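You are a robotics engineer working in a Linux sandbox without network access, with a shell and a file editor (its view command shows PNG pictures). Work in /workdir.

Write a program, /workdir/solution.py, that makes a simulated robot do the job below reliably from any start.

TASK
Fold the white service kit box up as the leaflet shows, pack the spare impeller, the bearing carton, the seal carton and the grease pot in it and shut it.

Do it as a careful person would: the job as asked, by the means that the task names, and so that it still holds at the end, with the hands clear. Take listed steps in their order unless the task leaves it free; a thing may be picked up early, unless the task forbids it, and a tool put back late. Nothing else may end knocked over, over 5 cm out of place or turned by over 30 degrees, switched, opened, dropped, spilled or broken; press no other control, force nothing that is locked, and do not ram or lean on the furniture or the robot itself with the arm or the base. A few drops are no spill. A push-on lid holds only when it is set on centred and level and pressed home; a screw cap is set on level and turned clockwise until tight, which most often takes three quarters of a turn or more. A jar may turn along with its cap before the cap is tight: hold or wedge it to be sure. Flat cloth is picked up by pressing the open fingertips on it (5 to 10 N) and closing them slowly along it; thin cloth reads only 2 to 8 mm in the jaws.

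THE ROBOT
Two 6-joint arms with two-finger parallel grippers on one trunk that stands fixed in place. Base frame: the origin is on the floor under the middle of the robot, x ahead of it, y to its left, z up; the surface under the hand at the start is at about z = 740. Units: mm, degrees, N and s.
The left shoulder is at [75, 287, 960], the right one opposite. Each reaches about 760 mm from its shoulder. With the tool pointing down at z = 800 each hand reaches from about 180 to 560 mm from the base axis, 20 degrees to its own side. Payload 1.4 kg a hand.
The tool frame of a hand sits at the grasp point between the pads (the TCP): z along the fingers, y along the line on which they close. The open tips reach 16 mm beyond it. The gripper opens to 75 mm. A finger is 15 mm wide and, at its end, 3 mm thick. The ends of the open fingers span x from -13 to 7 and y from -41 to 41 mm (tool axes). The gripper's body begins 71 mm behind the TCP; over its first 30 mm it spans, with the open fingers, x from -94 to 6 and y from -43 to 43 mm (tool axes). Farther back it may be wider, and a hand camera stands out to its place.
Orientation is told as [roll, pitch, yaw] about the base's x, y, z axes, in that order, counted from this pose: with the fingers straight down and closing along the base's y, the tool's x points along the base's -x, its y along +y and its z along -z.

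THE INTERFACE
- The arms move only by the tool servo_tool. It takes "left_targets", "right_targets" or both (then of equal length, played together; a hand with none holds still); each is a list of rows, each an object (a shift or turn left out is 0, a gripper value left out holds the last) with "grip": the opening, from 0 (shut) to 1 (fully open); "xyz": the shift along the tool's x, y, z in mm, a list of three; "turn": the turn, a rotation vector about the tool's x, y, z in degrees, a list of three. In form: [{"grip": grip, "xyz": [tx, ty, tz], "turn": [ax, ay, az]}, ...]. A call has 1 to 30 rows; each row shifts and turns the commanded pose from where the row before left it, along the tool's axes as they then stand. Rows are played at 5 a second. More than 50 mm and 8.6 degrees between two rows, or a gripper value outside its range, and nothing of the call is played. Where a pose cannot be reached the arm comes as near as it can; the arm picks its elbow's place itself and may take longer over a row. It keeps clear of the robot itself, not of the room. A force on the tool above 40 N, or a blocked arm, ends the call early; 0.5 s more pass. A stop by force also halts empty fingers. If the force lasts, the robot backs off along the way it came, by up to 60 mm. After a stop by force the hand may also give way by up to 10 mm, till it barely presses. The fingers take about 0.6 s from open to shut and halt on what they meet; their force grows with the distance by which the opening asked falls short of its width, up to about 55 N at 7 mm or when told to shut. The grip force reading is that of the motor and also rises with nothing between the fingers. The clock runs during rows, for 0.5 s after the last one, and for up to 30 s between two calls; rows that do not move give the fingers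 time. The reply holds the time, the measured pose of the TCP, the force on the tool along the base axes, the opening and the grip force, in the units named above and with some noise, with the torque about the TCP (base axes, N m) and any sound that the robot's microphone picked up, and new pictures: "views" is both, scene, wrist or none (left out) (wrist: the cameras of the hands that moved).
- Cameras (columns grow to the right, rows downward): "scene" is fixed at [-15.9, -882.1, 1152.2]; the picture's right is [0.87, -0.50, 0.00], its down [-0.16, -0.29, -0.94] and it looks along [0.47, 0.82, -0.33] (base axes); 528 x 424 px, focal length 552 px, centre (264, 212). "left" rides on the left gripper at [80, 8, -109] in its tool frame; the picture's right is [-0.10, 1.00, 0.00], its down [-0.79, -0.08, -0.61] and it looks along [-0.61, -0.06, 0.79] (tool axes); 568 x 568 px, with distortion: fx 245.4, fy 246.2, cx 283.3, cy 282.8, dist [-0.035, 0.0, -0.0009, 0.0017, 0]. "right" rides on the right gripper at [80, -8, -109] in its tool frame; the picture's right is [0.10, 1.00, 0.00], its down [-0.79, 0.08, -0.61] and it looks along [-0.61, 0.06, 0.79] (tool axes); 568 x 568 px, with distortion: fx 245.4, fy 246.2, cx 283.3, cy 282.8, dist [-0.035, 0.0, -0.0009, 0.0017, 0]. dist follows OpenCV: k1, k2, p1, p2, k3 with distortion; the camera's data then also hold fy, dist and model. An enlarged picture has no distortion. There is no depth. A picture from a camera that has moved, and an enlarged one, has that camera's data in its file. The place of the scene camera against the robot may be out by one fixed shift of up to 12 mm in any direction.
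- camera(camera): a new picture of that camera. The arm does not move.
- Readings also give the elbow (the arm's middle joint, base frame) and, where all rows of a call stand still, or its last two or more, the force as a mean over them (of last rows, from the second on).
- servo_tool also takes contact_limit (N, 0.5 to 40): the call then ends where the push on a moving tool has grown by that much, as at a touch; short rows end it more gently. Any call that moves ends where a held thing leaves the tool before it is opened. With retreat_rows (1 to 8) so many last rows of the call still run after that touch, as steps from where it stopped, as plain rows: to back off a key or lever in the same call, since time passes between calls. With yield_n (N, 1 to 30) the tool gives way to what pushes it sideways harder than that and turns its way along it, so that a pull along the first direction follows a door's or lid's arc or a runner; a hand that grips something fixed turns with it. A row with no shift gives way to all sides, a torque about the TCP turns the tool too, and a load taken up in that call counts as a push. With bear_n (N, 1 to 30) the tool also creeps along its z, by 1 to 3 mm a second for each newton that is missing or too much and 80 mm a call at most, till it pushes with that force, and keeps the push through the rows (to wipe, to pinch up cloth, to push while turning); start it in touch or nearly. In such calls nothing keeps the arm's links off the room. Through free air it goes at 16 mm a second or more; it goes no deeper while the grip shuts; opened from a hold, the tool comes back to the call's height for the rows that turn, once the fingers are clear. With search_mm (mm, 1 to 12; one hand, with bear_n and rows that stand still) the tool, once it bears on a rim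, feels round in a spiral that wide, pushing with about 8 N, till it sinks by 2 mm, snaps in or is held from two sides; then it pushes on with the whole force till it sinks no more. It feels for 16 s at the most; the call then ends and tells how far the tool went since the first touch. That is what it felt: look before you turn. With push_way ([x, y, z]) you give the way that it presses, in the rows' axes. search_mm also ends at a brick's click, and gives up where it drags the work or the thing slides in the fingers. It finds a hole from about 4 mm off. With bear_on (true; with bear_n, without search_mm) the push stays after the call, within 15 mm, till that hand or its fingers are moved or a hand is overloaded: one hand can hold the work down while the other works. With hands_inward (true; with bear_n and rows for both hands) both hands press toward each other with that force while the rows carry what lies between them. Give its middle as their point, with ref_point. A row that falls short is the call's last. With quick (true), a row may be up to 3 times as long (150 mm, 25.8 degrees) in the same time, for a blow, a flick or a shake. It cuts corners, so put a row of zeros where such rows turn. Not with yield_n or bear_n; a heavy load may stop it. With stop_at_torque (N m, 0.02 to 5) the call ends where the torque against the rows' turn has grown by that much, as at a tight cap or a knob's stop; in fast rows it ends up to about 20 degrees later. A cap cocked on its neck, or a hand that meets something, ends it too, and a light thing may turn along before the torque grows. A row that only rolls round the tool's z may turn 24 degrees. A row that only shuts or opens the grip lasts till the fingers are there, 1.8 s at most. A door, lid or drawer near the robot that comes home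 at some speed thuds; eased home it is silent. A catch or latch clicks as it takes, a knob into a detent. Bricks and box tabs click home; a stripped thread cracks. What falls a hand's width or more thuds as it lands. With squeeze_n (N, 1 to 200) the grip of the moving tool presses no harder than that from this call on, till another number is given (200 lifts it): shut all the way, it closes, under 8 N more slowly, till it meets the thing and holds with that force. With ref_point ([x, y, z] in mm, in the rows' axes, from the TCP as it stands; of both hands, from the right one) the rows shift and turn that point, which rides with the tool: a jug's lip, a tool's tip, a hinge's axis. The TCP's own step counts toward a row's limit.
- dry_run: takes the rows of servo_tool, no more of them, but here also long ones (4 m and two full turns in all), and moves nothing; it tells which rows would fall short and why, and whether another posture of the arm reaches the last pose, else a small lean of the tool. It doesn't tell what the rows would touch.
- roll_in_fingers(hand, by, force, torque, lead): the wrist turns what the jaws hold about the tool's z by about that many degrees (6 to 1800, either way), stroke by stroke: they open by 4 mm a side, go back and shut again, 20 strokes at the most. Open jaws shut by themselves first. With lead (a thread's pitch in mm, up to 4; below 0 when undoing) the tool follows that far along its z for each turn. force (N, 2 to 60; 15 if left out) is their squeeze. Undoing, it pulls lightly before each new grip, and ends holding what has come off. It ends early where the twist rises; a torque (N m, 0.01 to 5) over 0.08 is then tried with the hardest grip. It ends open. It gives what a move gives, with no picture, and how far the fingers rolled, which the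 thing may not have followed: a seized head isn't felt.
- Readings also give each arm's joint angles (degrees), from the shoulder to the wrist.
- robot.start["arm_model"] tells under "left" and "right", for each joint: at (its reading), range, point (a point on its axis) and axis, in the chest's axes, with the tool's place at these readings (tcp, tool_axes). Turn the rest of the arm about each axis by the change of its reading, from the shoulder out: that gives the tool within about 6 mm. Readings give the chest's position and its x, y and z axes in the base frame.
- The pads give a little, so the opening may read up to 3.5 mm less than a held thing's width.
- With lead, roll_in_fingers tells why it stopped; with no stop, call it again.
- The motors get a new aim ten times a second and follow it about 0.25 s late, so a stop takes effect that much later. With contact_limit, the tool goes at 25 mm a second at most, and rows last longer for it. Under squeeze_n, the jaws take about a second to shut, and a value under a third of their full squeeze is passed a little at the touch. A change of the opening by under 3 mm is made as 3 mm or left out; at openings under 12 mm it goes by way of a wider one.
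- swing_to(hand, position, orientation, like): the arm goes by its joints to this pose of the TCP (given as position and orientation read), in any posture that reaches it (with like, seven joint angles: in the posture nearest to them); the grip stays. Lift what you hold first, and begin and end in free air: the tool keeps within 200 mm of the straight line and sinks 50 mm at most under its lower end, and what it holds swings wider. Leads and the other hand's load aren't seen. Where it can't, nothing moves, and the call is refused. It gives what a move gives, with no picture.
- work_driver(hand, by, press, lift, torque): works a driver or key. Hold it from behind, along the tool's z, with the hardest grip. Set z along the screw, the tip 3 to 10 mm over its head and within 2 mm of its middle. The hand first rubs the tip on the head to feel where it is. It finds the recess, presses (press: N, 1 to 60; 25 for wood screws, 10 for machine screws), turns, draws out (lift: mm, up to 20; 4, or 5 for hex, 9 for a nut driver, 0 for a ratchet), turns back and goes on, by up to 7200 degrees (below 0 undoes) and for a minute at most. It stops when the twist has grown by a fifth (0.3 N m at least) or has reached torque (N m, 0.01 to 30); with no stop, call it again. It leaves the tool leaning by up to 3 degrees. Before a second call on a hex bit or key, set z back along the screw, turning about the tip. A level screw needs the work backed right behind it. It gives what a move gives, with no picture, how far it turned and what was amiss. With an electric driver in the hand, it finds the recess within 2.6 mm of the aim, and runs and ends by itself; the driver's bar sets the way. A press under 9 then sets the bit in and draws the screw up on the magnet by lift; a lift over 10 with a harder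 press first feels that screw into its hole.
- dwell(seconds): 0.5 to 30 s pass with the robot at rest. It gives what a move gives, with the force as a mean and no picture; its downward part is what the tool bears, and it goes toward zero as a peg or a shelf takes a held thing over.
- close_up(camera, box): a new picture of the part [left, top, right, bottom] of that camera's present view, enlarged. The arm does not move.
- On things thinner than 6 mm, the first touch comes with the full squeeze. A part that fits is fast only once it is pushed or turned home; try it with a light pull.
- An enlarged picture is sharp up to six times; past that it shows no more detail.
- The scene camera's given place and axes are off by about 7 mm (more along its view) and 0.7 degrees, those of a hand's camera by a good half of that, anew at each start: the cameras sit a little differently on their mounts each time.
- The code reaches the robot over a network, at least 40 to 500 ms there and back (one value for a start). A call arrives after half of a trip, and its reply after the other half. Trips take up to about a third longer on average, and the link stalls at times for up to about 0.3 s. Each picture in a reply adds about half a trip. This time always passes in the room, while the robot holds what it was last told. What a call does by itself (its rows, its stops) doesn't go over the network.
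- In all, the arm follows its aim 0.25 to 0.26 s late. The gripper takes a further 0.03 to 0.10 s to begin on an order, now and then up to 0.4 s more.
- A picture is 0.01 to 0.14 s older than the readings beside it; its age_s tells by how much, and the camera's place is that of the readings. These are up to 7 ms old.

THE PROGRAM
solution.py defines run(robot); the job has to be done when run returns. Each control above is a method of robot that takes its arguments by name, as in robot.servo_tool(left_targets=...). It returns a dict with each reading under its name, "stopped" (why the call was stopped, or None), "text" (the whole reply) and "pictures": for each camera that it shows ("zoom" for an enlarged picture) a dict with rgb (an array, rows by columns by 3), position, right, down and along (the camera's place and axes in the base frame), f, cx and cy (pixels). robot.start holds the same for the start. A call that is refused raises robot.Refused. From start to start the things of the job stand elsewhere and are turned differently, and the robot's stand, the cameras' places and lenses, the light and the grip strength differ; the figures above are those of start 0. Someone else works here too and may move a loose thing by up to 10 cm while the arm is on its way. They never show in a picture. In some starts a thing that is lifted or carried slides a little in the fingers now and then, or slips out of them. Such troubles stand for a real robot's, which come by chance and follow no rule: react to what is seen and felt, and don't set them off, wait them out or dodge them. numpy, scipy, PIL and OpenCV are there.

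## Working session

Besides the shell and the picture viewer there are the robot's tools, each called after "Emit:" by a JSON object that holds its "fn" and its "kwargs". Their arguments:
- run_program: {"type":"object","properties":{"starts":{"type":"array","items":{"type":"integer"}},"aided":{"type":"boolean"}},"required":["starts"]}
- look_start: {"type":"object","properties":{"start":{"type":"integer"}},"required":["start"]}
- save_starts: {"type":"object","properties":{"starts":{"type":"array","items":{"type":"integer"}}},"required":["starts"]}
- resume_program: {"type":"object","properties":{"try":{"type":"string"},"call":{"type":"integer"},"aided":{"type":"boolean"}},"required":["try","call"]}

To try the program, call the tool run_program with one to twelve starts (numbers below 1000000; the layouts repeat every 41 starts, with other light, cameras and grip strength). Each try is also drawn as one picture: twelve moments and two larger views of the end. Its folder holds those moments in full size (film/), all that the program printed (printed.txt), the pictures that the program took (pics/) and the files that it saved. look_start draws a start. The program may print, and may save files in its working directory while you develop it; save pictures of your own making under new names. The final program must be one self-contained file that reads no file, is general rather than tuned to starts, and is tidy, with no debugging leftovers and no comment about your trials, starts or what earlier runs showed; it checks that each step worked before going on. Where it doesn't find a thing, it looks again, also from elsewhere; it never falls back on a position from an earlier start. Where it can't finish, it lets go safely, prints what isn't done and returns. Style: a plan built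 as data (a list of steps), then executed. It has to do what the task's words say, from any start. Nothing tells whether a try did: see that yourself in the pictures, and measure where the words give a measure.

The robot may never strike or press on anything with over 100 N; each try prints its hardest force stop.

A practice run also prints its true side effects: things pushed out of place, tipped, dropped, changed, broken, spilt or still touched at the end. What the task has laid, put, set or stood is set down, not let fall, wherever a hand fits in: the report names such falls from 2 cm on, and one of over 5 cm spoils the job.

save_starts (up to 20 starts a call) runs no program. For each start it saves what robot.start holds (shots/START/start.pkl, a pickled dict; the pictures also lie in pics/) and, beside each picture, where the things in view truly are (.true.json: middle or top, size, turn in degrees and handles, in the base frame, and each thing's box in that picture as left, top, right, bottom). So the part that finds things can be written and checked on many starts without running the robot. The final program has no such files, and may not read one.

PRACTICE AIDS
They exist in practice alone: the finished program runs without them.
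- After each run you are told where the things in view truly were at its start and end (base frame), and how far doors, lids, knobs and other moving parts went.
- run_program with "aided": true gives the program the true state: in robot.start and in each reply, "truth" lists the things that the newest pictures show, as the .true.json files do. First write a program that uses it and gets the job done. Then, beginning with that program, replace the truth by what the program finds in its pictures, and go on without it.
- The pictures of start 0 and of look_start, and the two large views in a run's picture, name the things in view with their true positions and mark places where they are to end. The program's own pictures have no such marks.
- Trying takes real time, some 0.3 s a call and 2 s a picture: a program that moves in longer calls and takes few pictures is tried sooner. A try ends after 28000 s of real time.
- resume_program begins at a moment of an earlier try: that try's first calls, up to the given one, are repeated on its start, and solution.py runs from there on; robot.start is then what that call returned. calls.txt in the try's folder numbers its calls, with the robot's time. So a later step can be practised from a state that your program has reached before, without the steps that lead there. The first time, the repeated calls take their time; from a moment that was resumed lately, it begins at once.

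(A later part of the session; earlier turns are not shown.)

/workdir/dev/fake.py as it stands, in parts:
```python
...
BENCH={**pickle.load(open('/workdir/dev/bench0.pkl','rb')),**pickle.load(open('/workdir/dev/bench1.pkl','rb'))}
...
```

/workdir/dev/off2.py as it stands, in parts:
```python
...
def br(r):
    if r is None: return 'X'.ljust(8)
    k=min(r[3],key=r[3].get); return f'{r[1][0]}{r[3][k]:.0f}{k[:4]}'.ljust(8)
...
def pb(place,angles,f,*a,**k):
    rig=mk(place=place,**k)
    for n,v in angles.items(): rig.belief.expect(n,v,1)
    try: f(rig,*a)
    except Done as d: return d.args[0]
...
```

```bash
cd /workdir; dev/seg 080_start1 140 165 120 | grep -E "^[0-9]+(ra|la)" | head -14; cd dev; export OMP_NUM_THREADS=1; python3 - <<'EOF'
from off2 import *
print('lift_edge far'); 
for x in (320,340,360,380):
    print(x,*[br(pb((x,y,yaw),{},lift_edge,'left side',edge=160,leaf=(800,0,0))) for yaw in (160,180,200) for y in (-60,30,120)])
print('fold near')
for x in (370,385,400,415):
    print(x,*[br(pb((x,y,yaw),{'right side':9},fold_over,'right side',149,edge=160,leaf=(800,0,0))) for yaw in (160,180,200) for y in (-100,30,120)])
print('lift near')
for x in (370,385,400,415):
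    print(x,*[br(pb((x,y,yaw),{},lift_edge,'right side',edge=160,leaf=(800,0,0))) for yaw in (160,180,200) for y in (-100,30,120)])
import fake
print({k:(int(b.edge),*b.leaflet.astype(int).tolist()) for k,b in sorted(fake.BENCH.items()) if b.leaflet[0]<640})
EOF
```

```text
143la r@39,67,9 e6,7,-4 r1,-2,0 F-1,-1,-1 w0/36
144la r@37,62,3 e4,2,0 F-2,0,-6 w0/35
145la r@37,60,3 e0,-3,-0 r-2,0,-0 F-1,0,-18 w0/35
147ra l@-155,0,8 e0,0,-1 F0,0,0 w75/0
148ra l@-153,-1,-2 e1,-1,-3 F1,-1,-5 w75/0
149ra l@-148,-3,-1 e-1,-3,-1 F5,-2,-1 w75/1
150ra l@-151,0,-0 e-3,0,-1 F10,-1,0 w75/1
151ra l@-148,-3,12 e-1,-3,6 F9,1,4 w75/1 LS=14
152ra l@-67,-2,7 e78,-2,-11 r-3,-14,-3 F2,-1,1 w75/0 box375,33,741,-172,0 LS=0
153ra l@-161,4,41 e-6,4,-0 F-2,1,-1 w75/0
163la r@39,64,10 e5,4,-3 F0,0,-1 w0/38
164la r@38,61,3 e5,1,0 F-1,0,-6 w0/38
165la r@37,59,3 e-1,-2,0 F0,0,-17 w0/38
lift_edge far
320 r3lag    r3lag    X        X        X        X        l2lag    l4lag    l1lag   
340 r1lag    r1lag    X        X        X        X        l-0lag   l1lag    l-2lag  
360 r-2lag   r-2lag   X        X        X        X        X        l-2lag   X       
380 X        X        X        X        X        X        X        X        X       
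fold near
370 l2join   l6body   l4twis   X        X        X        r4twis   r6body   r-1join 
385 l4join   l7card   l4twis   X        X        X        r4twis   r7card   r1join  
400 l6join   l6Hlag   l3Hlag   r-2body  X        l-2body  r4twis   r7card   r5body  
415 l8Hlag   l5twis   r4gap    l6body   r4twis   r6body   l6body   r7card   r9Hlag  
lift near
370 r18load  l13load  l10load  r10body  l10body  l10body  r11load  l17load  l19load 
385 r18load  r16load  l11load  r14load  l14load  l13load  r11load  l17body  l17load 
400 r18load  r16load  l11load  r13load  l14load  l13load  r12load  l19load  l17load 
415 r17load  r15load  l11load  r13load  l12load  l13load  r12load  l19load  l17load 
{0: (188, 624, -110, -12), 1: (164, 560, -10, 8), 5: (184, 624, 10, -10), 9: (164, 572, 100, -4), 20: (156, 596, -50, 10), 27: (152, 572, 60, 16), 32: (156, 544, -160, 16), 34: (164, 636, 40, 6), 37: (152, 616, -90, 6), 38: (188, 604, -110, 6), 39: (188, 588, 20, -4)}
```

```bash
cd /workdir; ls; ls dev src; wc -l src/*.py; cat src/p6_plan.py
```

```text
dev
geo.py
pics
runs
shots
solution.py
src
start0
view
dev:
__pycache__
ba.pkl
ba.py
bench0.pkl
bench1.pkl
blk.py
build.py
c1.py
c2.py
c3.py
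cal.py
cal2.pkl
cal2.py
cal3.py
cal4.py
cal5.py
cal6.py
ck
ck.py
col.py
col2.pkl
col2.py
col3.py
col4.pkl
col4.py
col5.py
col6.py
core.py
dv.py
dv_old.py
e1.py
e10.py
e11.py
e12.py
e13.py
e14.py
e15.py
e2.py
e3.py
e4.py
e5.py
e6.py
e7.py
e8.py
e9.py
ed.py
ex.py
fake.py
kin.py
lay.py
lg
lib.py
lp
ls
mont.py
off.py
off2.py
old_crimp.py
old_p4.py
old_raise_back.py
old_sweep.py
plot.py
pp.py
raw.py
s1.py
s2.py
s3.py
sc1.py
sc2.py
seg
sm
src_ctx10a
src_ctx5
src_ctx7a
src_ctx8a
src_ctx9a
t1.py
t10.py
t11.py
t12.py
t13.py
t14.py
t15.py
t16.py
t17.py
t18.py
t2.py
t3.py
t4.py
t5.py
t6.py
t7.py
t8.py
t9.py
tr
u1.py
u2.py
u3.py
u4.py
u5.py
u6.py
u7.py
u8.py
u9.py
vb.py
vi.py
vl.py
vr.py
vs.py
vt.py

src:
p1_geometry.py
p2_sight.py
p3_motion.py
p4_folding.py
p5_packing.py
p6_plan.py
   416 src/p1_geometry.py
   484 src/p2_sight.py
   447 src/p3_motion.py
   518 src/p4_folding.py
   268 src/p5_packing.py
   197 src/p6_plan.py
  2330 total


# --------------------------------------------------------------------------- the plan

@dataclass
class Step:
    """One piece of the job, tried until it is seen to be done."""
    name: str
    action: callable
    arguments: tuple
    stance: tuple               # where the box had best lie for it: x, y, yaw
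    likely: dict                # the creases that it moves, and where they should come to rest (None: as they are)
    done: callable
    tries: int = 6


def at_least(*bounds):
    """A check that creases, given as pairs of name and angle, have reached these angles."""
    return lambda rig: all(rig.box.angle(name) >= angle for name, angle in bounds)


def make_plan(rig):
    """The leaflet's steps, the packing and the shutting, for the way round that the blank lies."""
    lid_on_right = cosd(rig.box.place[2]) < 0
    near, far = ("right", "left") if lid_on_right else ("left", "right")

    def stance(x, y, yaw=180, inland=75):
        x = max(x, rig.bench.edge + inland)
        return (x, y, yaw) if lid_on_right else (x, -y, 180 - yaw)

    def lift(side, action, arguments, place, rest):
        return Step(f"lift the {side}", action, (side, *arguments), place, {side: rest}, at_least((side, 6.5)), tries=8)

    def fold(side, place):
        ears = {side.replace("side", ear): -4 for ear in ("front ear", "back ear")}
        return Step(f"fold the {side} up", fold_over, (side, 149), place, {side: 85, **ears}, at_least((side, 81)))

    near_side, far_side = near + " side", far + " side"
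    close, roomy, middle, turned = stance(364, 30, inland=48), stance(420, 35, inland=125), stance(385, 25, inland=60), stance(375, 15, 162)
    place = find_stance(imagined(rig, rig.box.folded({near_side: 10})), fold(near_side, roomy))
    if place is not None:
        plan = [lift(near_side, lift_edge, (), tuple(place), 9), fold(near_side, tuple(place)),
                lift(far_side, tip_up, (42,), close, 18), fold(far_side, close)]
    else:       # the leaflet stands so near that the far side has to be out of the way first
        plan = [lift(far_side, raise_edge, (26, far_side, 9.5), close, 11), fold(far_side, close),
                lift(near_side, tip_up, (42,), roomy, 18), fold(near_side, roomy)]
    for end, side in product(("front", "back"), (far, near)):
        ear = f"{side} {end} ear"
        plan.append(Step(f"fold the {ear} in", twist_ear, (ear,), middle, {ear: 92, side + " side": 85}, at_least((ear, 86))))
    plan += [
        Step("lift the front wall", raise_edge, ("front wall", 50, "inner wall", 7), middle,
             {"front wall": 22, "wall top": 2, "inner wall": 2}, at_least(("front wall", 8))),
        Step("roll the front wall into its slots", roll_front, (), middle,
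             {"front wall": 90, "wall top": 81, "inner wall": 98, near_side: 89, far_side: 89}, at_least(("front wall", 84))),
        Step("lift the back wall", tip_up, ("back wall", 58), turned, {"back wall": 22, "lid": 0}, at_least(("back wall", 12))),
        Step("fold the back wall up", swing_lid, (), turned, {"back wall": 48, "lid": 42}, at_least(("back wall", 36), ("lid", 25)))]
    giving, last = {"back wall": None, "lid": None}, stance(382, 20, 184)
    for wing, place in ((far + " wing", stance(400, -12, 134)), (near + " wing", stance(408, -5, 150))):
        plan.append(Step(f"fold the {wing} in", twist_wing, (wing,), place, {wing: 88, "flap": None, **giving}, at_least((wing, 80))))
    plan.append(Step("fold the flap in", twist_flap, (), stance(390, 45, 208), {"flap": 55, **giving}, at_least(("flap", 46))))
    shut = Step("shut the lid", shut_lid, (), last, {"back wall": 89, "lid": 90, "flap": 84}, at_least(("back wall", 84), ("lid", 85)))
    plan.append(Step("set the tray square", take_stance, (shut,), None, {}, partial(ready_for, shut)))
    for item in rig.items:
        plan.append(Step(f"pack the {item.name}", pack, (item,), None, {}, lambda rig, item=item: packed(item)))
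    return plan + [shut]


def leaflet_gap(rig, place):
    corners = Box(place, rig.box.angles).corners()
    return rig.bench.leaflet_room(np.r_[corners, (corners + np.roll(corners, 1, 0)) / 2]).min()


def imagined(rig, box):
    """A double of the rig for thinking steps through with the box like this."""
    double = copy(rig)
    double.belief, double.rehearsing = deepcopy(rig.belief), True
    double.belief.x[PLACE], double.belief.x[ANGLES] = box.place, box.angles
    return double


def feasible(rig, place, step):
    """Whether the arms could do a step with the box at that place."""
    try:
        step.action(imagined(rig, Box(place, rig.box.angles)), *step.arguments)
    except Rehearsed:
        return True
    except OutOfReach:
        return False


STANCE_SPREAD = np.array([12, 35, 7.0])     # x, y and yaw: how far the box may lie from a stance


def find_stance(rig, step):
    """The place nearest to a step's stance at which the box has room and the arms can do it, or None."""
    there = abs(change_to(rig.box, step.stance) / STANCE_SPREAD).max() < 1 and leaflet_gap(rig, rig.box.place) > 8
    offsets = sorted(grid(range(-4, 5), range(-4, 5), range(-4, 5)).reshape(-1, 3), key=norm)
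    places = (place for place in step.stance + offsets * STANCE_SPREAD if leaflet_gap(rig, place) > 18 and place[0] > rig.bench.edge + 42)
    return next((place for place in [rig.box.place] * int(there) + list(islice(places, 80)) if feasible(rig, place, step)), None)


def ready_for(step, rig):
    goal = find_stance(rig, step)
    return goal is not None and abs(change_to(rig.box, goal) / STANCE_SPREAD).max() < 0.8


def make_room(rig, places):
    """Set aside the items that the box would come near at any of these places."""
    spot_items(rig, look_round(rig))
    for item in rig.items:
        if item.place is None:
            search(rig, item)
        if item.inside is None and min(Box(place, rig.box.angles).distances(item.place[None]).min() for place in places) < 75:
            set_aside(rig, item, places)


def move_box(rig, goal):
    """Bring the box toward a goal: in one go if it can be, else as far as the leaflet and the arms allow."""
    start, change = rig.box.place, change_to(rig.box, goal)
    make_room(rig, [start + change * share for share in np.linspace(0, 1, 6)])
    least = min(leaflet_gap(rig, start) - 2, 10)
    for part in ((1, 1, 1), (0.5, 0.5, 0.5), (1, 1, 0), (0, 0, 1), (0, 1, 0), (1, 0, 0), (0.25, 0.25, 0.25)):
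        worthwhile = abs(change * part / STANCE_SPREAD).max() > 0.25
        if worthwhile and all(leaflet_gap(rig, start + change * part * share) > least for share in np.linspace(0.1, 1.1, 6)):
            for action in (carry, drag)[:1 + (rig.box.angle("back wall") < 5 and rig.box.angle("front wall") < 5)]:
                with suppress(OutOfReach):
                    return action(rig, start + change * part)
    raise Trouble("the box can't be moved to where it is needed")


def take_stance(rig, step):
    """Move the box until the step can be done where it lies."""
    goal = find_stance(rig, step)
    if goal is None:
        raise Trouble("there is no place for the box at which that can be done")
    for _ in range(6):
        off = abs(change_to(rig.box, goal) / STANCE_SPREAD).max()
        if off < 0.25 or (off < 0.8 and feasible(rig, rig.box.place, step)):
            return
        move_box(rig, goal)
        inspect(rig, {})


def let_go(rig):
    """After trouble: take the load off both hands, set down what is held, open and draw back."""
    with suppress(Trouble):
        rig.move({hand: [rig.here(hand)] for hand in HANDS})
    for hand, held in list(rig.held.items()):
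        with suppress(Trouble):
            if rig.opening(hand) > held.opening - 15:
                rig.travel(hand, held.shifted(40 * Z))
                set_down(rig, hand, held.p, atand(-held.axes[0, 1], held.axes[1, 1]), np.degrees(np.arcsin(-held.axes[2, 0])))
        if rig.held.pop(hand, None):
            held.item.lose()
    for hand in sorted(HANDS, key=lambda hand: -rig.where(hand)[2]):
        with suppress(Trouble):
            loose = replace(rig.here(hand), opening=min(rig.opening(hand) + 14, FULL_OPENING), bite=0)
            rig.go(hand, loose, rest=2, squeeze_n=200)
            rig.go(hand, loose.backed(25), loose.backed(45).shifted(15 * Z))


def perform(rig, step):
    """Try a step until it is seen to be done; returns whether it is."""
    rig.caution = dict.fromkeys(rig.caution, 0)
    for _ in range(step.tries):
        if step.done(rig):
            return True
        for part in ("act", "check"):
            try:
                if part == "check":
                    inspect(rig, step.likely)
                    continue
                if step.stance:
                    take_stance(rig, step)
                step.action(rig, *step.arguments)
            except Trouble as trouble:
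                print(f"{step.name}: {trouble}")
                let_go(rig)
    return step.done(rig)


def run(robot):
    rig, to_do = Rig(robot), None
    try:
        survey(rig)
        to_do = make_plan(rig)
        while to_do and perform(rig, to_do[0]):
            to_do.pop(0)
    except (Trouble, robot.Refused) as trouble:
        print(trouble)
        let_go(rig)
    if to_do is None:
        print("Not done: the box is not folded, packed or shut.")
    elif to_do:
        print("Not done:", ", ".join(step.name for step in to_do))
    else:
        print("The box is folded, packed and shut.")
```

```bash
cd /workdir; cat src/p3_motion.py
```

```text
# --------------------------------------------------------------------------- moving

LEAST_GAP = 9.0     # mm between the two arms


@dataclass
class Aim:
    """A wish for one hand: its point `at` (tool frame) is at p and exerts this force and torque."""
    p: np.ndarray
    axes: np.ndarray
    opening: float
    at: np.ndarray = field(default_factory=lambda: TIP * Z)
    force: np.ndarray = field(default_factory=lambda: np.zeros(3))
    torque: np.ndarray = field(default_factory=lambda: np.zeros(3))
    bite: float = 0.0       # the fingers are told to close this much farther than `opening`
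    shape: dict = field(default_factory=dict)       # the creases' angles expected by then
    touching: tuple = ()    # the panels that the fingers may touch
    item: Item = None       # the thing that the fingers are after
    alone: bool = False     # whether the other hand has left by then

    @property
    def tcp(self):
        return self.p - apply(self.axes, self.at)

    def shifted(self, by):
        return replace(self, p=self.p + by)

    def eased(self):
        return replace(self, force=np.zeros(3), torque=np.zeros(3))

    def backed(self, by):
        """The same pose drawn back along the fingers, without force."""
        return self.eased().shifted(-by * self.axes[:, 2])

    def toward(self, other, share):
        def mix(name):
            return getattr(self, name) + (getattr(other, name) - getattr(self, name)) * share
        axes = self.axes @ spin(rotvec(self.axes.T @ other.axes) * share)
        return Aim(mix("p"), axes, mix("opening"), mix("at"), mix("force"), mix("torque"), mix("bite"))


def other(hand):
    return HANDS[1 - HANDS.index(hand)]


def stacked(aims):
    """Many aims as one, with arrays for its numbers."""
    return Aim(*(np.array([getattr(aim, name) for aim in aims], float) for name in ("p", "axes", "opening", "at", "force", "torque")))


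def soft_min(margins):
    return -6 * np.log(sum(np.exp(-np.maximum(margin, -600) / 6) for margin in margins))


@dataclass
class Option:
    """One way to make a move, with a score that grows with its margins."""
    score: float
    hand: str
    way: tuple
    aims: list


class Rig:
    """The robot with what is believed about it: moves are wished in true coordinates."""

    def __init__(self, robot):
        self.robot, self.reply, self.belief = robot, robot.start, Belief()
        self.command, self.wished, self.heading, self.aim, self.grip = {}, {}, {}, {}, {}
        self.bench, self.items = None, deepcopy(KIT)
        self.held = {}          # by hand, the aim at which it took the thing that it holds
        self.rehearsing = False
        self.spare = -2.0       # the least margin with which a way of doing a thing is taken
        self.heard = ""
        self.caution = {"other arm": 0, "body": 0}      # mm kept in addition from what the robot has refused to come near
        self.adrift = set()     # hands whose commanded pose is known only roughly
        for hand in HANDS:
            self.forget_command(hand)
            self.grip[hand] = FULL_OPENING
        self.first = {}         # the cameras' first views, which tell how each sits and tints
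        for camera, picture in robot.start["pictures"].items():
            self.first[camera] = self.view(camera, picture=picture)

    @property
    def box(self):
        return self.belief.box

    # readings

    def read_pose(self, hand):
        angles = Rotation.from_euler("xyz", self.reply[hand + "_orientation"], degrees=True)
        return np.array(self.reply[hand + "_position"], float), angles.as_matrix() @ DOWN

    def opening(self, hand):
        return self.reply[hand + "_gripper_width"]

    def felt(self, hand):
        """The force with which the tool pushes on its surroundings."""
        return -np.array(self.reply[hand + "_wrist_force"], float)

    def link_angles(self, hand):
        """The joint readings corrected for flex and backlash."""
        q = joints_for(hand, *self.read_pose(hand))
        links, lead = chain(hand, q), joints_for(hand, *self.command[hand]) - q
        band = friction(links)
        load = weight_torque(links) - (lead - np.clip(lead, -band, band)) * STIFFNESS
        return q + FLEX * load - BACKLASH * np.clip(lead / 0.3, -1, 1)

    def pose(self, hand):
        return self.belief.true_pose(hand, self.link_angles(hand))

    def where(self, hand, at=None):
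        p, axes = self.pose(hand)
        return p + axes @ (self.aim[hand].at if at is None else at)

    def here(self, hand):
        """An aim for the pose that the hand has now, without any force."""
        return Aim(self.where(hand), self.pose(hand)[1], self.opening(hand), self.aim[hand].at, bite=self.aim[hand].bite)

    def capsules(self, hand):
        return arm_capsules(hand, self.link_angles(hand) + self.belief.x[SLOT[hand]][:6], self.opening(hand))

    # pictures

    def view(self, camera, window=None, picture=None):
        """A picture, or an enlarged part of one, with its camera's true pose."""
        if picture is None and window is None:
            picture = self.robot.camera(camera=camera)["pictures"][camera]
        elif picture is None:
            picture = self.robot.close_up(camera=camera, box=[int(c) for c in window])["pictures"]["zoom"]
        view = View(picture)
        p, axes = (np.zeros(3), np.eye(3)) if camera == "scene" else self.read_pose(camera)
        q = None if camera == "scene" else self.link_angles(camera)
        view.source = camera, q, (axes.T @ (view.eye - p), axes.T @ view.axes)
        view.eye, view.axes = self.belief.camera(*view.source, self.belief.x)
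        view.table = self.first[camera].table if camera in self.first else view.table_tints()
        view.mark_arms(np.array([self.capsules(hand) for hand in HANDS]))
        return view

    def close_view(self, hand, points, spare):
        """An enlarged picture of these points from a hand's camera."""
        lens = copy(self.first[hand])
        lens.eye, lens.axes = self.belief.camera(hand, self.link_angles(hand), lens.source[2], self.belief.x)
        return self.view(hand, lens.window(points, spare))

    def look(self, hand):
        """Refine the box's place against a hand, and notice if it isn't there."""
        share = self.belief.see_box(self.view(hand))
        if share is not None and share < 0.4:
            raise Trouble("the box is not where it was")

    # commands

    def forget_command(self, hand, command=None):
        """Start afresh from where the hand is; the robot now commands this pose, or else the measured one."""
        self.command[hand] = command or self.read_pose(hand)
        self.wished[hand], self.heading[hand] = joints_for(hand, *self.command[hand]), np.zeros(6)
        bite = self.aim[hand].bite if hand in self.aim else 0
        p, axes = self.pose(hand)
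        self.aim[hand] = Aim(p + axes[:, 2] * TIP, axes, self.opening(hand), bite=bite)

    def posture(self, hand, aim):
        """The link angles for an aim, their chain, and the joint torques that its push takes."""
        q = self.belief.link_angles(hand, aim.tcp, aim.axes)
        links = chain(hand, q)
        return q, links, apply(cross(links[2], aim.p[..., None, :] - links[3]), aim.force) / 1000 + apply(links[2], aim.torque)

    def command_for(self, hand, aim):
        """The pose to command so that the soft, sticky joints bring the tool to the aim."""
        q, links, push = self.posture(hand, aim)
        self.heading[hand] = np.clip(self.heading[hand] + (q - self.wished[hand]) / 0.15, -1, 1)
        self.wished[hand] = q
        lead = friction(links) * self.heading[hand] - RESTING_BIAS + push / STIFFNESS
        q = q - FLEX * (weight_torque(links) - push) + BACKLASH * np.clip(lead / 0.3, -1, 1) + lead
        if joint_room(q) < -6:
            raise Trouble(f"the {hand} arm can't reach {aim.p.round()}")
        return chain(hand, np.clip(q, LIMITS[:, 0] + 0.3, LIMITS[:, 1] - 0.3))[:2]

    def move(self, paths, step=10.0, swing=4.0, rest=0, rows_per_call=30, **options):
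        """Lead hands through lists of aims, with at most `step` mm and `swing` degrees to a row."""
        saved = dict(self.wished), dict(self.heading)
        poses = {hand: [] for hand in paths}
        last = dict(self.aim)
        try:
            for stage in zip(*paths.values()):
                count = 1
                for hand, aim in zip(paths, stage):
                    before = last[hand]
                    count = max(count, norm(aim.tcp - before.tcp) / step, norm(aim.force - before.force) / 4,
                                norm(rotvec(before.axes.T @ aim.axes)) / swing, abs(aim.opening - before.opening) / 25)
                count = int(np.ceil(count - 1e-3))
                for hand, aim in zip(paths, stage):
                    between = [last[hand].toward(aim, k / count) for k in range(1, count + 1)]
                    poses[hand] += [(*self.command_for(hand, a), max(a.opening - a.bite, 0)) for a in between]
                    last[hand] = aim
        except Trouble:
            self.wished, self.heading = saved
            raise
        self.aim = last
        self.play({hand: path + path[-1:] * rest for hand, path in poses.items()}, rows_per_call, **options)

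    def play(self, poses, rows_per_call, persist=False, **options):
        """Send commanded poses as rows; with persist, go on when the card slips from the fingers."""
        rows, stages = {hand: [] for hand in poses}, []
        before = dict(self.command)
        for k, stage in enumerate(zip(*poses.values())):
            steps = {hand: (p - self.command[hand][0], rotvec(self.command[hand][1].T @ axes))
                     for hand, (p, axes, _) in zip(poses, stage)}
            count = int(max(max(norm(shift) / 49, norm(angle) / 8.5) for shift, angle in steps.values())) + 1
            stages += [k] * count
            for hand, (p, axes, grip) in zip(poses, stage):
                (shift, angle), now = steps[hand], self.command[hand][1]
                for _ in range(count):
                    row = {"xyz": (now.T @ shift / count).tolist(), "turn": (angle / count).tolist()}
                    if abs(grip - self.grip[hand]) > 0.05:
                        row["grip"], self.grip[hand] = float(np.clip(grip / FULL_OPENING, 0, 1)), grip
                    rows[hand].append(row)
                    now = now @ spin(angle / count)
                self.command[hand] = p, axes
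        for first in range(0, len(stages), rows_per_call):
            targets = {hand + "_targets": part[first:first + rows_per_call] for hand, part in rows.items()}
            self.reply = self.robot.servo_tool(**targets, **options)
            stop, short = self.reply["stopped"], "short" in self.reply["text"]
            self.heard += " ".join(re.findall(r"heard:.*", self.reply["text"]))
            if not stop and not short:
                continue
            self.adrift.update(HANDS if stop else poses)
            self.caution = {name: room + 8 * (name in self.reply["text"]) for name, room in self.caution.items()}
            row = re.search(r"row (\d+)", stop or self.reply["text"])
            k = stages[first + int(row.group(1)) - 1] if row else stages[first]
            if persist and "left the tool" in (stop or ""):
                count = len(poses[hand]) - k
                left = {h: poses[h][k:] if h in poses else [(*before[h], self.grip[h])] * count for h in HANDS}
                self.command = {h: self.read_pose(h) for h in HANDS}
                self.grip.update(dict.fromkeys(poses, -1))
                return self.play(left, rows_per_call, persist - 1, **options)
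            for hand in HANDS if stop else poses:
                self.forget_command(hand, None if stop else poses[hand][k - 1][:2] if k else before[hand])
                self.grip[hand] = -1
            raise Trouble(stop or "a move fell short")

    def wait(self, seconds):
        self.reply = self.robot.dwell(seconds=seconds)

    def go(self, hand, *aims, **options):
        self.move({hand: list(aims)}, **options)

    def pinch(self, hand, aim, squeeze):
        """Shut the fingers on card, wait until they are there, and feel that it is between them."""
        for rest in (3, 2, 2):
            self.go(hand, aim, rest=rest, squeeze_n=squeeze)
            if self.opening(hand) < aim.opening + 1:
                break
        if not 0.3 * aim.opening < self.opening(hand) < aim.opening + 5:
            raise Trouble("the card is not flat in the fingers")

    def track(self, hand, aims, most=30, **options):
        """Go from aim to aim against a load that is only roughly known, making up for what the hand was off."""
        trim = np.zeros(3)
        for aim in aims:
            self.go(hand, aim.shifted(trim), **options)
            trim = trim + 0.7 * (aim.p - self.where(hand))
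            trim *= most / max(norm(trim), most)
        return trim

    def land(self, aims):
        """Set fingertips down lightly at their aims, then press where they have come to rest."""
        self.move({hand: [aim.eased().shifted(10 * Z)] for hand, aim in aims.items()}, step=15)
        self.move({hand: [replace(aim.eased(), force=-2 * Z)] for hand, aim in aims.items()}, step=4, rest=1)
        off = {hand: self.where(hand) - aim.p for hand, aim in aims.items()}
        self.move({hand: [aim.shifted(off[hand])] for hand, aim in aims.items()})
        return off

    # travel through free air

    def room(self, hand, q, opening, others, box):
        """How far the arm at these sets of angles keeps from the robot, the table, the box and the leaflet."""
        segments = arm_capsules(hand, q, opening)
        points = beads(segments)
        balls = np.min([points[..., 2] - BEAD_RADII - TABLE - 10, self.bench.leaflet_room(points) - BEAD_RADII + 20,
                        box.clearances(points, BEAD_RADII, False)], 0)
        return np.min([body_room(segments) - self.caution["body"], arm_gaps(segments, others) - 10 - self.caution["other arm"],
                       balls.min(-1), 4 * joint_room(q) + 10], 0)

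    def route(self, hand, start, goal, opening):
        """Joint angles that lead from start to goal clear of everything."""
        others, box = self.capsules(other(hand)), self.box
        ends = np.array([start, goal])
        at_ends = np.maximum(self.room(hand, ends, opening, others, box) - 2, -15)

        def clear(a, b):
            q = np.linspace(a, b, int(abs(b - a).max() / 2.5) + 2)
            need = (at_ends + abs(q[:, None] - ends).max(2) * 0.6).min(1)
            return (self.room(hand, q, opening, others, box) >= np.minimum(need, 22)).all()

        def raised(q, by):
            p, axes = chain(hand, q)[:2]
            return np.clip(joints_for(hand, p + by * Z, axes), LIMITS[:, 0] + 5, LIMITS[:, 1] - 5)

        if clear(start, goal):
            return [start, goal]
        random = np.random.default_rng(0)
        for attempt in range(150):
            lift, scatter = (30, 70, 120, 180)[attempt % 4], min(attempt // 4, 6) * np.array([4, 2, 2, 4, 4, 6])
            path = [start] + [raised(q + random.normal(size=6) * scatter, lift) for q in (start, goal)] + [goal]
            if all(clear(a, b) for a, b in zip(path, path[1:])):
                return path
        raise Trouble(f"no free way for the {hand} arm")

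    def travel(self, hand, aim):
        """Go to an aim through free air."""
        offsets = self.belief.x[SLOT[hand]][:6]
        if hand in self.adrift:
            self.forget_command(hand)
            with suppress(self.robot.Refused):
                self.reply = self.robot.swing_to(hand=hand, position=self.reply[hand + "_position"],
                                                 orientation=self.reply[hand + "_orientation"])
            self.adrift.discard(hand)
        start, goal = (self.belief.link_angles(hand, a.tcp, a.axes) for a in (self.aim[hand], aim))
        path = self.route(hand, start + offsets, goal + offsets, aim.opening)
        aims = []
        for a, b in zip(path, path[1:]):
            count = int(abs(b - a).max() / 5) + 1
            for k in range(1, count + 1):
                p, axes = self.belief.true_pose(hand, a + (b - a) * k / count - offsets)
                aims.append(replace(aim, p=p + axes @ aim.at, axes=axes))
        self.go(hand, *aims[:-1], aims[-1].toward(aim, 1), step=45, swing=8, rest=1)

    def park(self, hand):
        """Go to the watch post: clear of the work, with the whole box in view."""
        s = side_of(hand)
        post = Aim(np.array([280, -320.0 * s, 1000]), turn(Z, 15 * s) @ turn(X, 32 * s) @ DOWN @ turn(Y, -25), FULL_OPENING, 0 * Z)
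        if norm(self.aim[hand].tcp - post.tcp) > 1:
            self.travel(hand, post)

    def approach(self, hand, aim, sweep=None):
        """Travel to an aim; the other arm first makes way if it stands in the room needed."""
        if self.rehearsing:
            raise Rehearsed
        sweep = self.sweep(hand, [aim]) if sweep is None else sweep
        if arm_room(sweep, self.capsules(other(hand))) < 35:
            self.park(other(hand))
        try:
            self.travel(hand, aim)
        except Trouble:
            self.park(other(hand))
            self.travel(hand, aim)

    # choosing among the ways to do a thing

    def filled(self, hand, aim):
        """The capsules that an arm fills at these aims, both truly and as commanded."""
        q, links, push = self.posture(hand, aim)
        commanded = q + push * (FLEX + 1 / STIFFNESS) + friction(links) * np.tanh(2 * push)
        return arm_capsules(hand, np.array([q + self.belief.x[SLOT[hand]][:6], commanded]), aim.opening), commanded

    def sweep(self, hand, aims):
        """The capsules that an arm fills on its way through these aims."""
        steps = aims[:1]
        for a, b in zip(aims, aims[1:]):
            count = int(max(norm(b.tcp - a.tcp) / 30, norm(rotvec(a.axes.T @ b.axes)) / 13)) + 1
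            steps += [a.toward(b, k / count) for k in range(1, count + 1)]
        return self.filled(hand, stacked(steps))[0]

    def margins(self, hand, aims, box):
        """By how much each aim keeps from each limit, in about comparable units."""
        aim = stacked(aims)
        q, links, push = self.posture(hand, aim)
        segments, commanded = self.filled(hand, aim)
        points = beads(segments[0])
        shaft = apply(points - aim.tcp[:, None], aim.axes[..., 2]) < -12
        card, things, groups = np.zeros(len(aims)), np.full(len(aims), np.inf), {}
        for k, one in enumerate(aims):
            groups.setdefault((tuple(one.shape.items()), one.touching, one.item), []).append(k)
        for (shape, touching, item), group in groups.items():
            bent, ignored = box.folded(dict(shape)), ON_FINGER[:, None] & np.isin(list(INDEX), touching)
            card[group] = np.where(shaft[group], bent.clearances(points[group], BEAD_RADII, ignored), np.inf).min(1)
            if item:
                rest = [thing.distances(points[group]) - BEAD_RADII for thing in self.items if thing.name != item.name and thing.place is not None]
                things[group] = np.min([bent.clearances(points[group], BEAD_RADII, np.arange(len(PANELS)) == 0) + 6, *rest], (0, 2))
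        return {
            "joints": np.minimum(joint_room(q), joint_room(commanded)),
            "load": 40 * (1 - abs(push) / MOST_TORQUE).min(1),
            "lag": (MOST_LAG - norm(chain(hand, commanded)[0] - links[0])) / 2,
            "body": (body_room(segments).min(0) - 6 - self.caution["body"]) / 1.5,
            "leaflet": (self.bench.leaflet_room(points) - BEAD_RADII).min(1) / 1.5,
            "table": 2 * (np.where(shaft, points[..., 2] - BEAD_RADII, np.inf).min(1) - TABLE),
            "edge": np.where(aim.force[:, 2] < -9, (aim.p[:, 0] - self.bench.edge - 15) / 1.5, np.inf),
            "card": 6 + 2 * card,
            "things": 3 + things}

    def rank(self, path, ways, hands=HANDS):
        """The feasible ways to call path(box, *way), as options with the best first."""
        box, options = self.box, []
        paths = [(way, path(box, *way)) for way in ways]
        if not paths:
            return []
        whole = stacked([aim for _, aims in paths for aim in aims])
        for hand in hands:
            reach = joint_room(self.belief.link_angles(hand, whole.tcp, whole.axes)).reshape(len(paths), -1).min(1)
            chosen = [entry for entry, room in zip(paths, reach) if room > self.spare]
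            for first in range(0, len(chosen), 100):
                batch = chosen[first:first + 100]
                margins = self.margins(hand, [aim for _, aims in batch for aim in aims], box)
                least = np.reshape(list(margins.values()), (len(margins), len(batch), -1)).min(2)
                options += [Option(score, hand, *entry) for score, worst, entry in zip(soft_min(least), least.min(0), batch)
                            if worst > self.spare]
        return sorted(options, key=lambda option: -option.score)

    def choose(self, path, ways):
        """The hand and the way that suit a one-handed move best."""
        options = self.rank(path, ways)
        if not options:
            raise OutOfReach("neither arm can do that where things lie")
        return options[0].hand, options[0].way

    def choose_pair(self, path, ways, helping, helps, margin):
        """The best hand and way for a move, and the best way for the other hand to help."""
        options, helps, best = self.rank(path, ways), list(helps), (-np.inf,)
        least = LEAST_GAP + self.caution["other arm"]
        for hand in HANDS:
            workers = [option for option in options if option.hand == hand][:24]
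            helpers = self.rank(helping, helps, [other(hand)]) if workers else []
            if not helpers:
                continue
            holds, scores = stacked([helper.aims[0] for helper in helpers]), np.array([helper.score for helper in helpers])
            posts, sweeps = self.filled(other(hand), holds)[0][1], {}
            for worker in workers:
                helped = [aim for aim in worker.aims if not aim.alone]
                sweep, joint = self.sweep(hand, helped), margin(stacked(helped), holds)
                hopeful = np.flatnonzero((joint > self.spare) & (soft_min([worker.score, scores, joint]) > best[0] + 0.3))
                nearest = sweep[1, np.argsort(norm(sweep[1, :, 0, 0] - holds.p.mean(0)))[[0, sweep.shape[1] // 3]]]
                gaps = arm_gaps(posts[hopeful, None], nearest, 2 * len(FINGER)).min(1) - least
                bounds = soft_min([worker.score, scores[hopeful], joint[hopeful], gaps / 2])
                for bound, k in sorted(zip(bounds[gaps > self.spare], hopeful[gaps > self.spare]), reverse=True)[:40]:
                    if bound < best[0] + 0.3:
                        break
                    if k not in sweeps:
                        sweeps[k] = self.sweep(other(hand), helpers[k].aims)
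                    gap = arm_room(sweep, sweeps[k]) - least
                    if gap > self.spare:
                        best = max(best, (soft_min([worker.score, scores[k], joint[k], gap / 2]), hand, worker.way, helpers[k].way))
        if len(best) == 1:
            raise OutOfReach("the arms can't do that together where the box lies")
        return best[1:]
```

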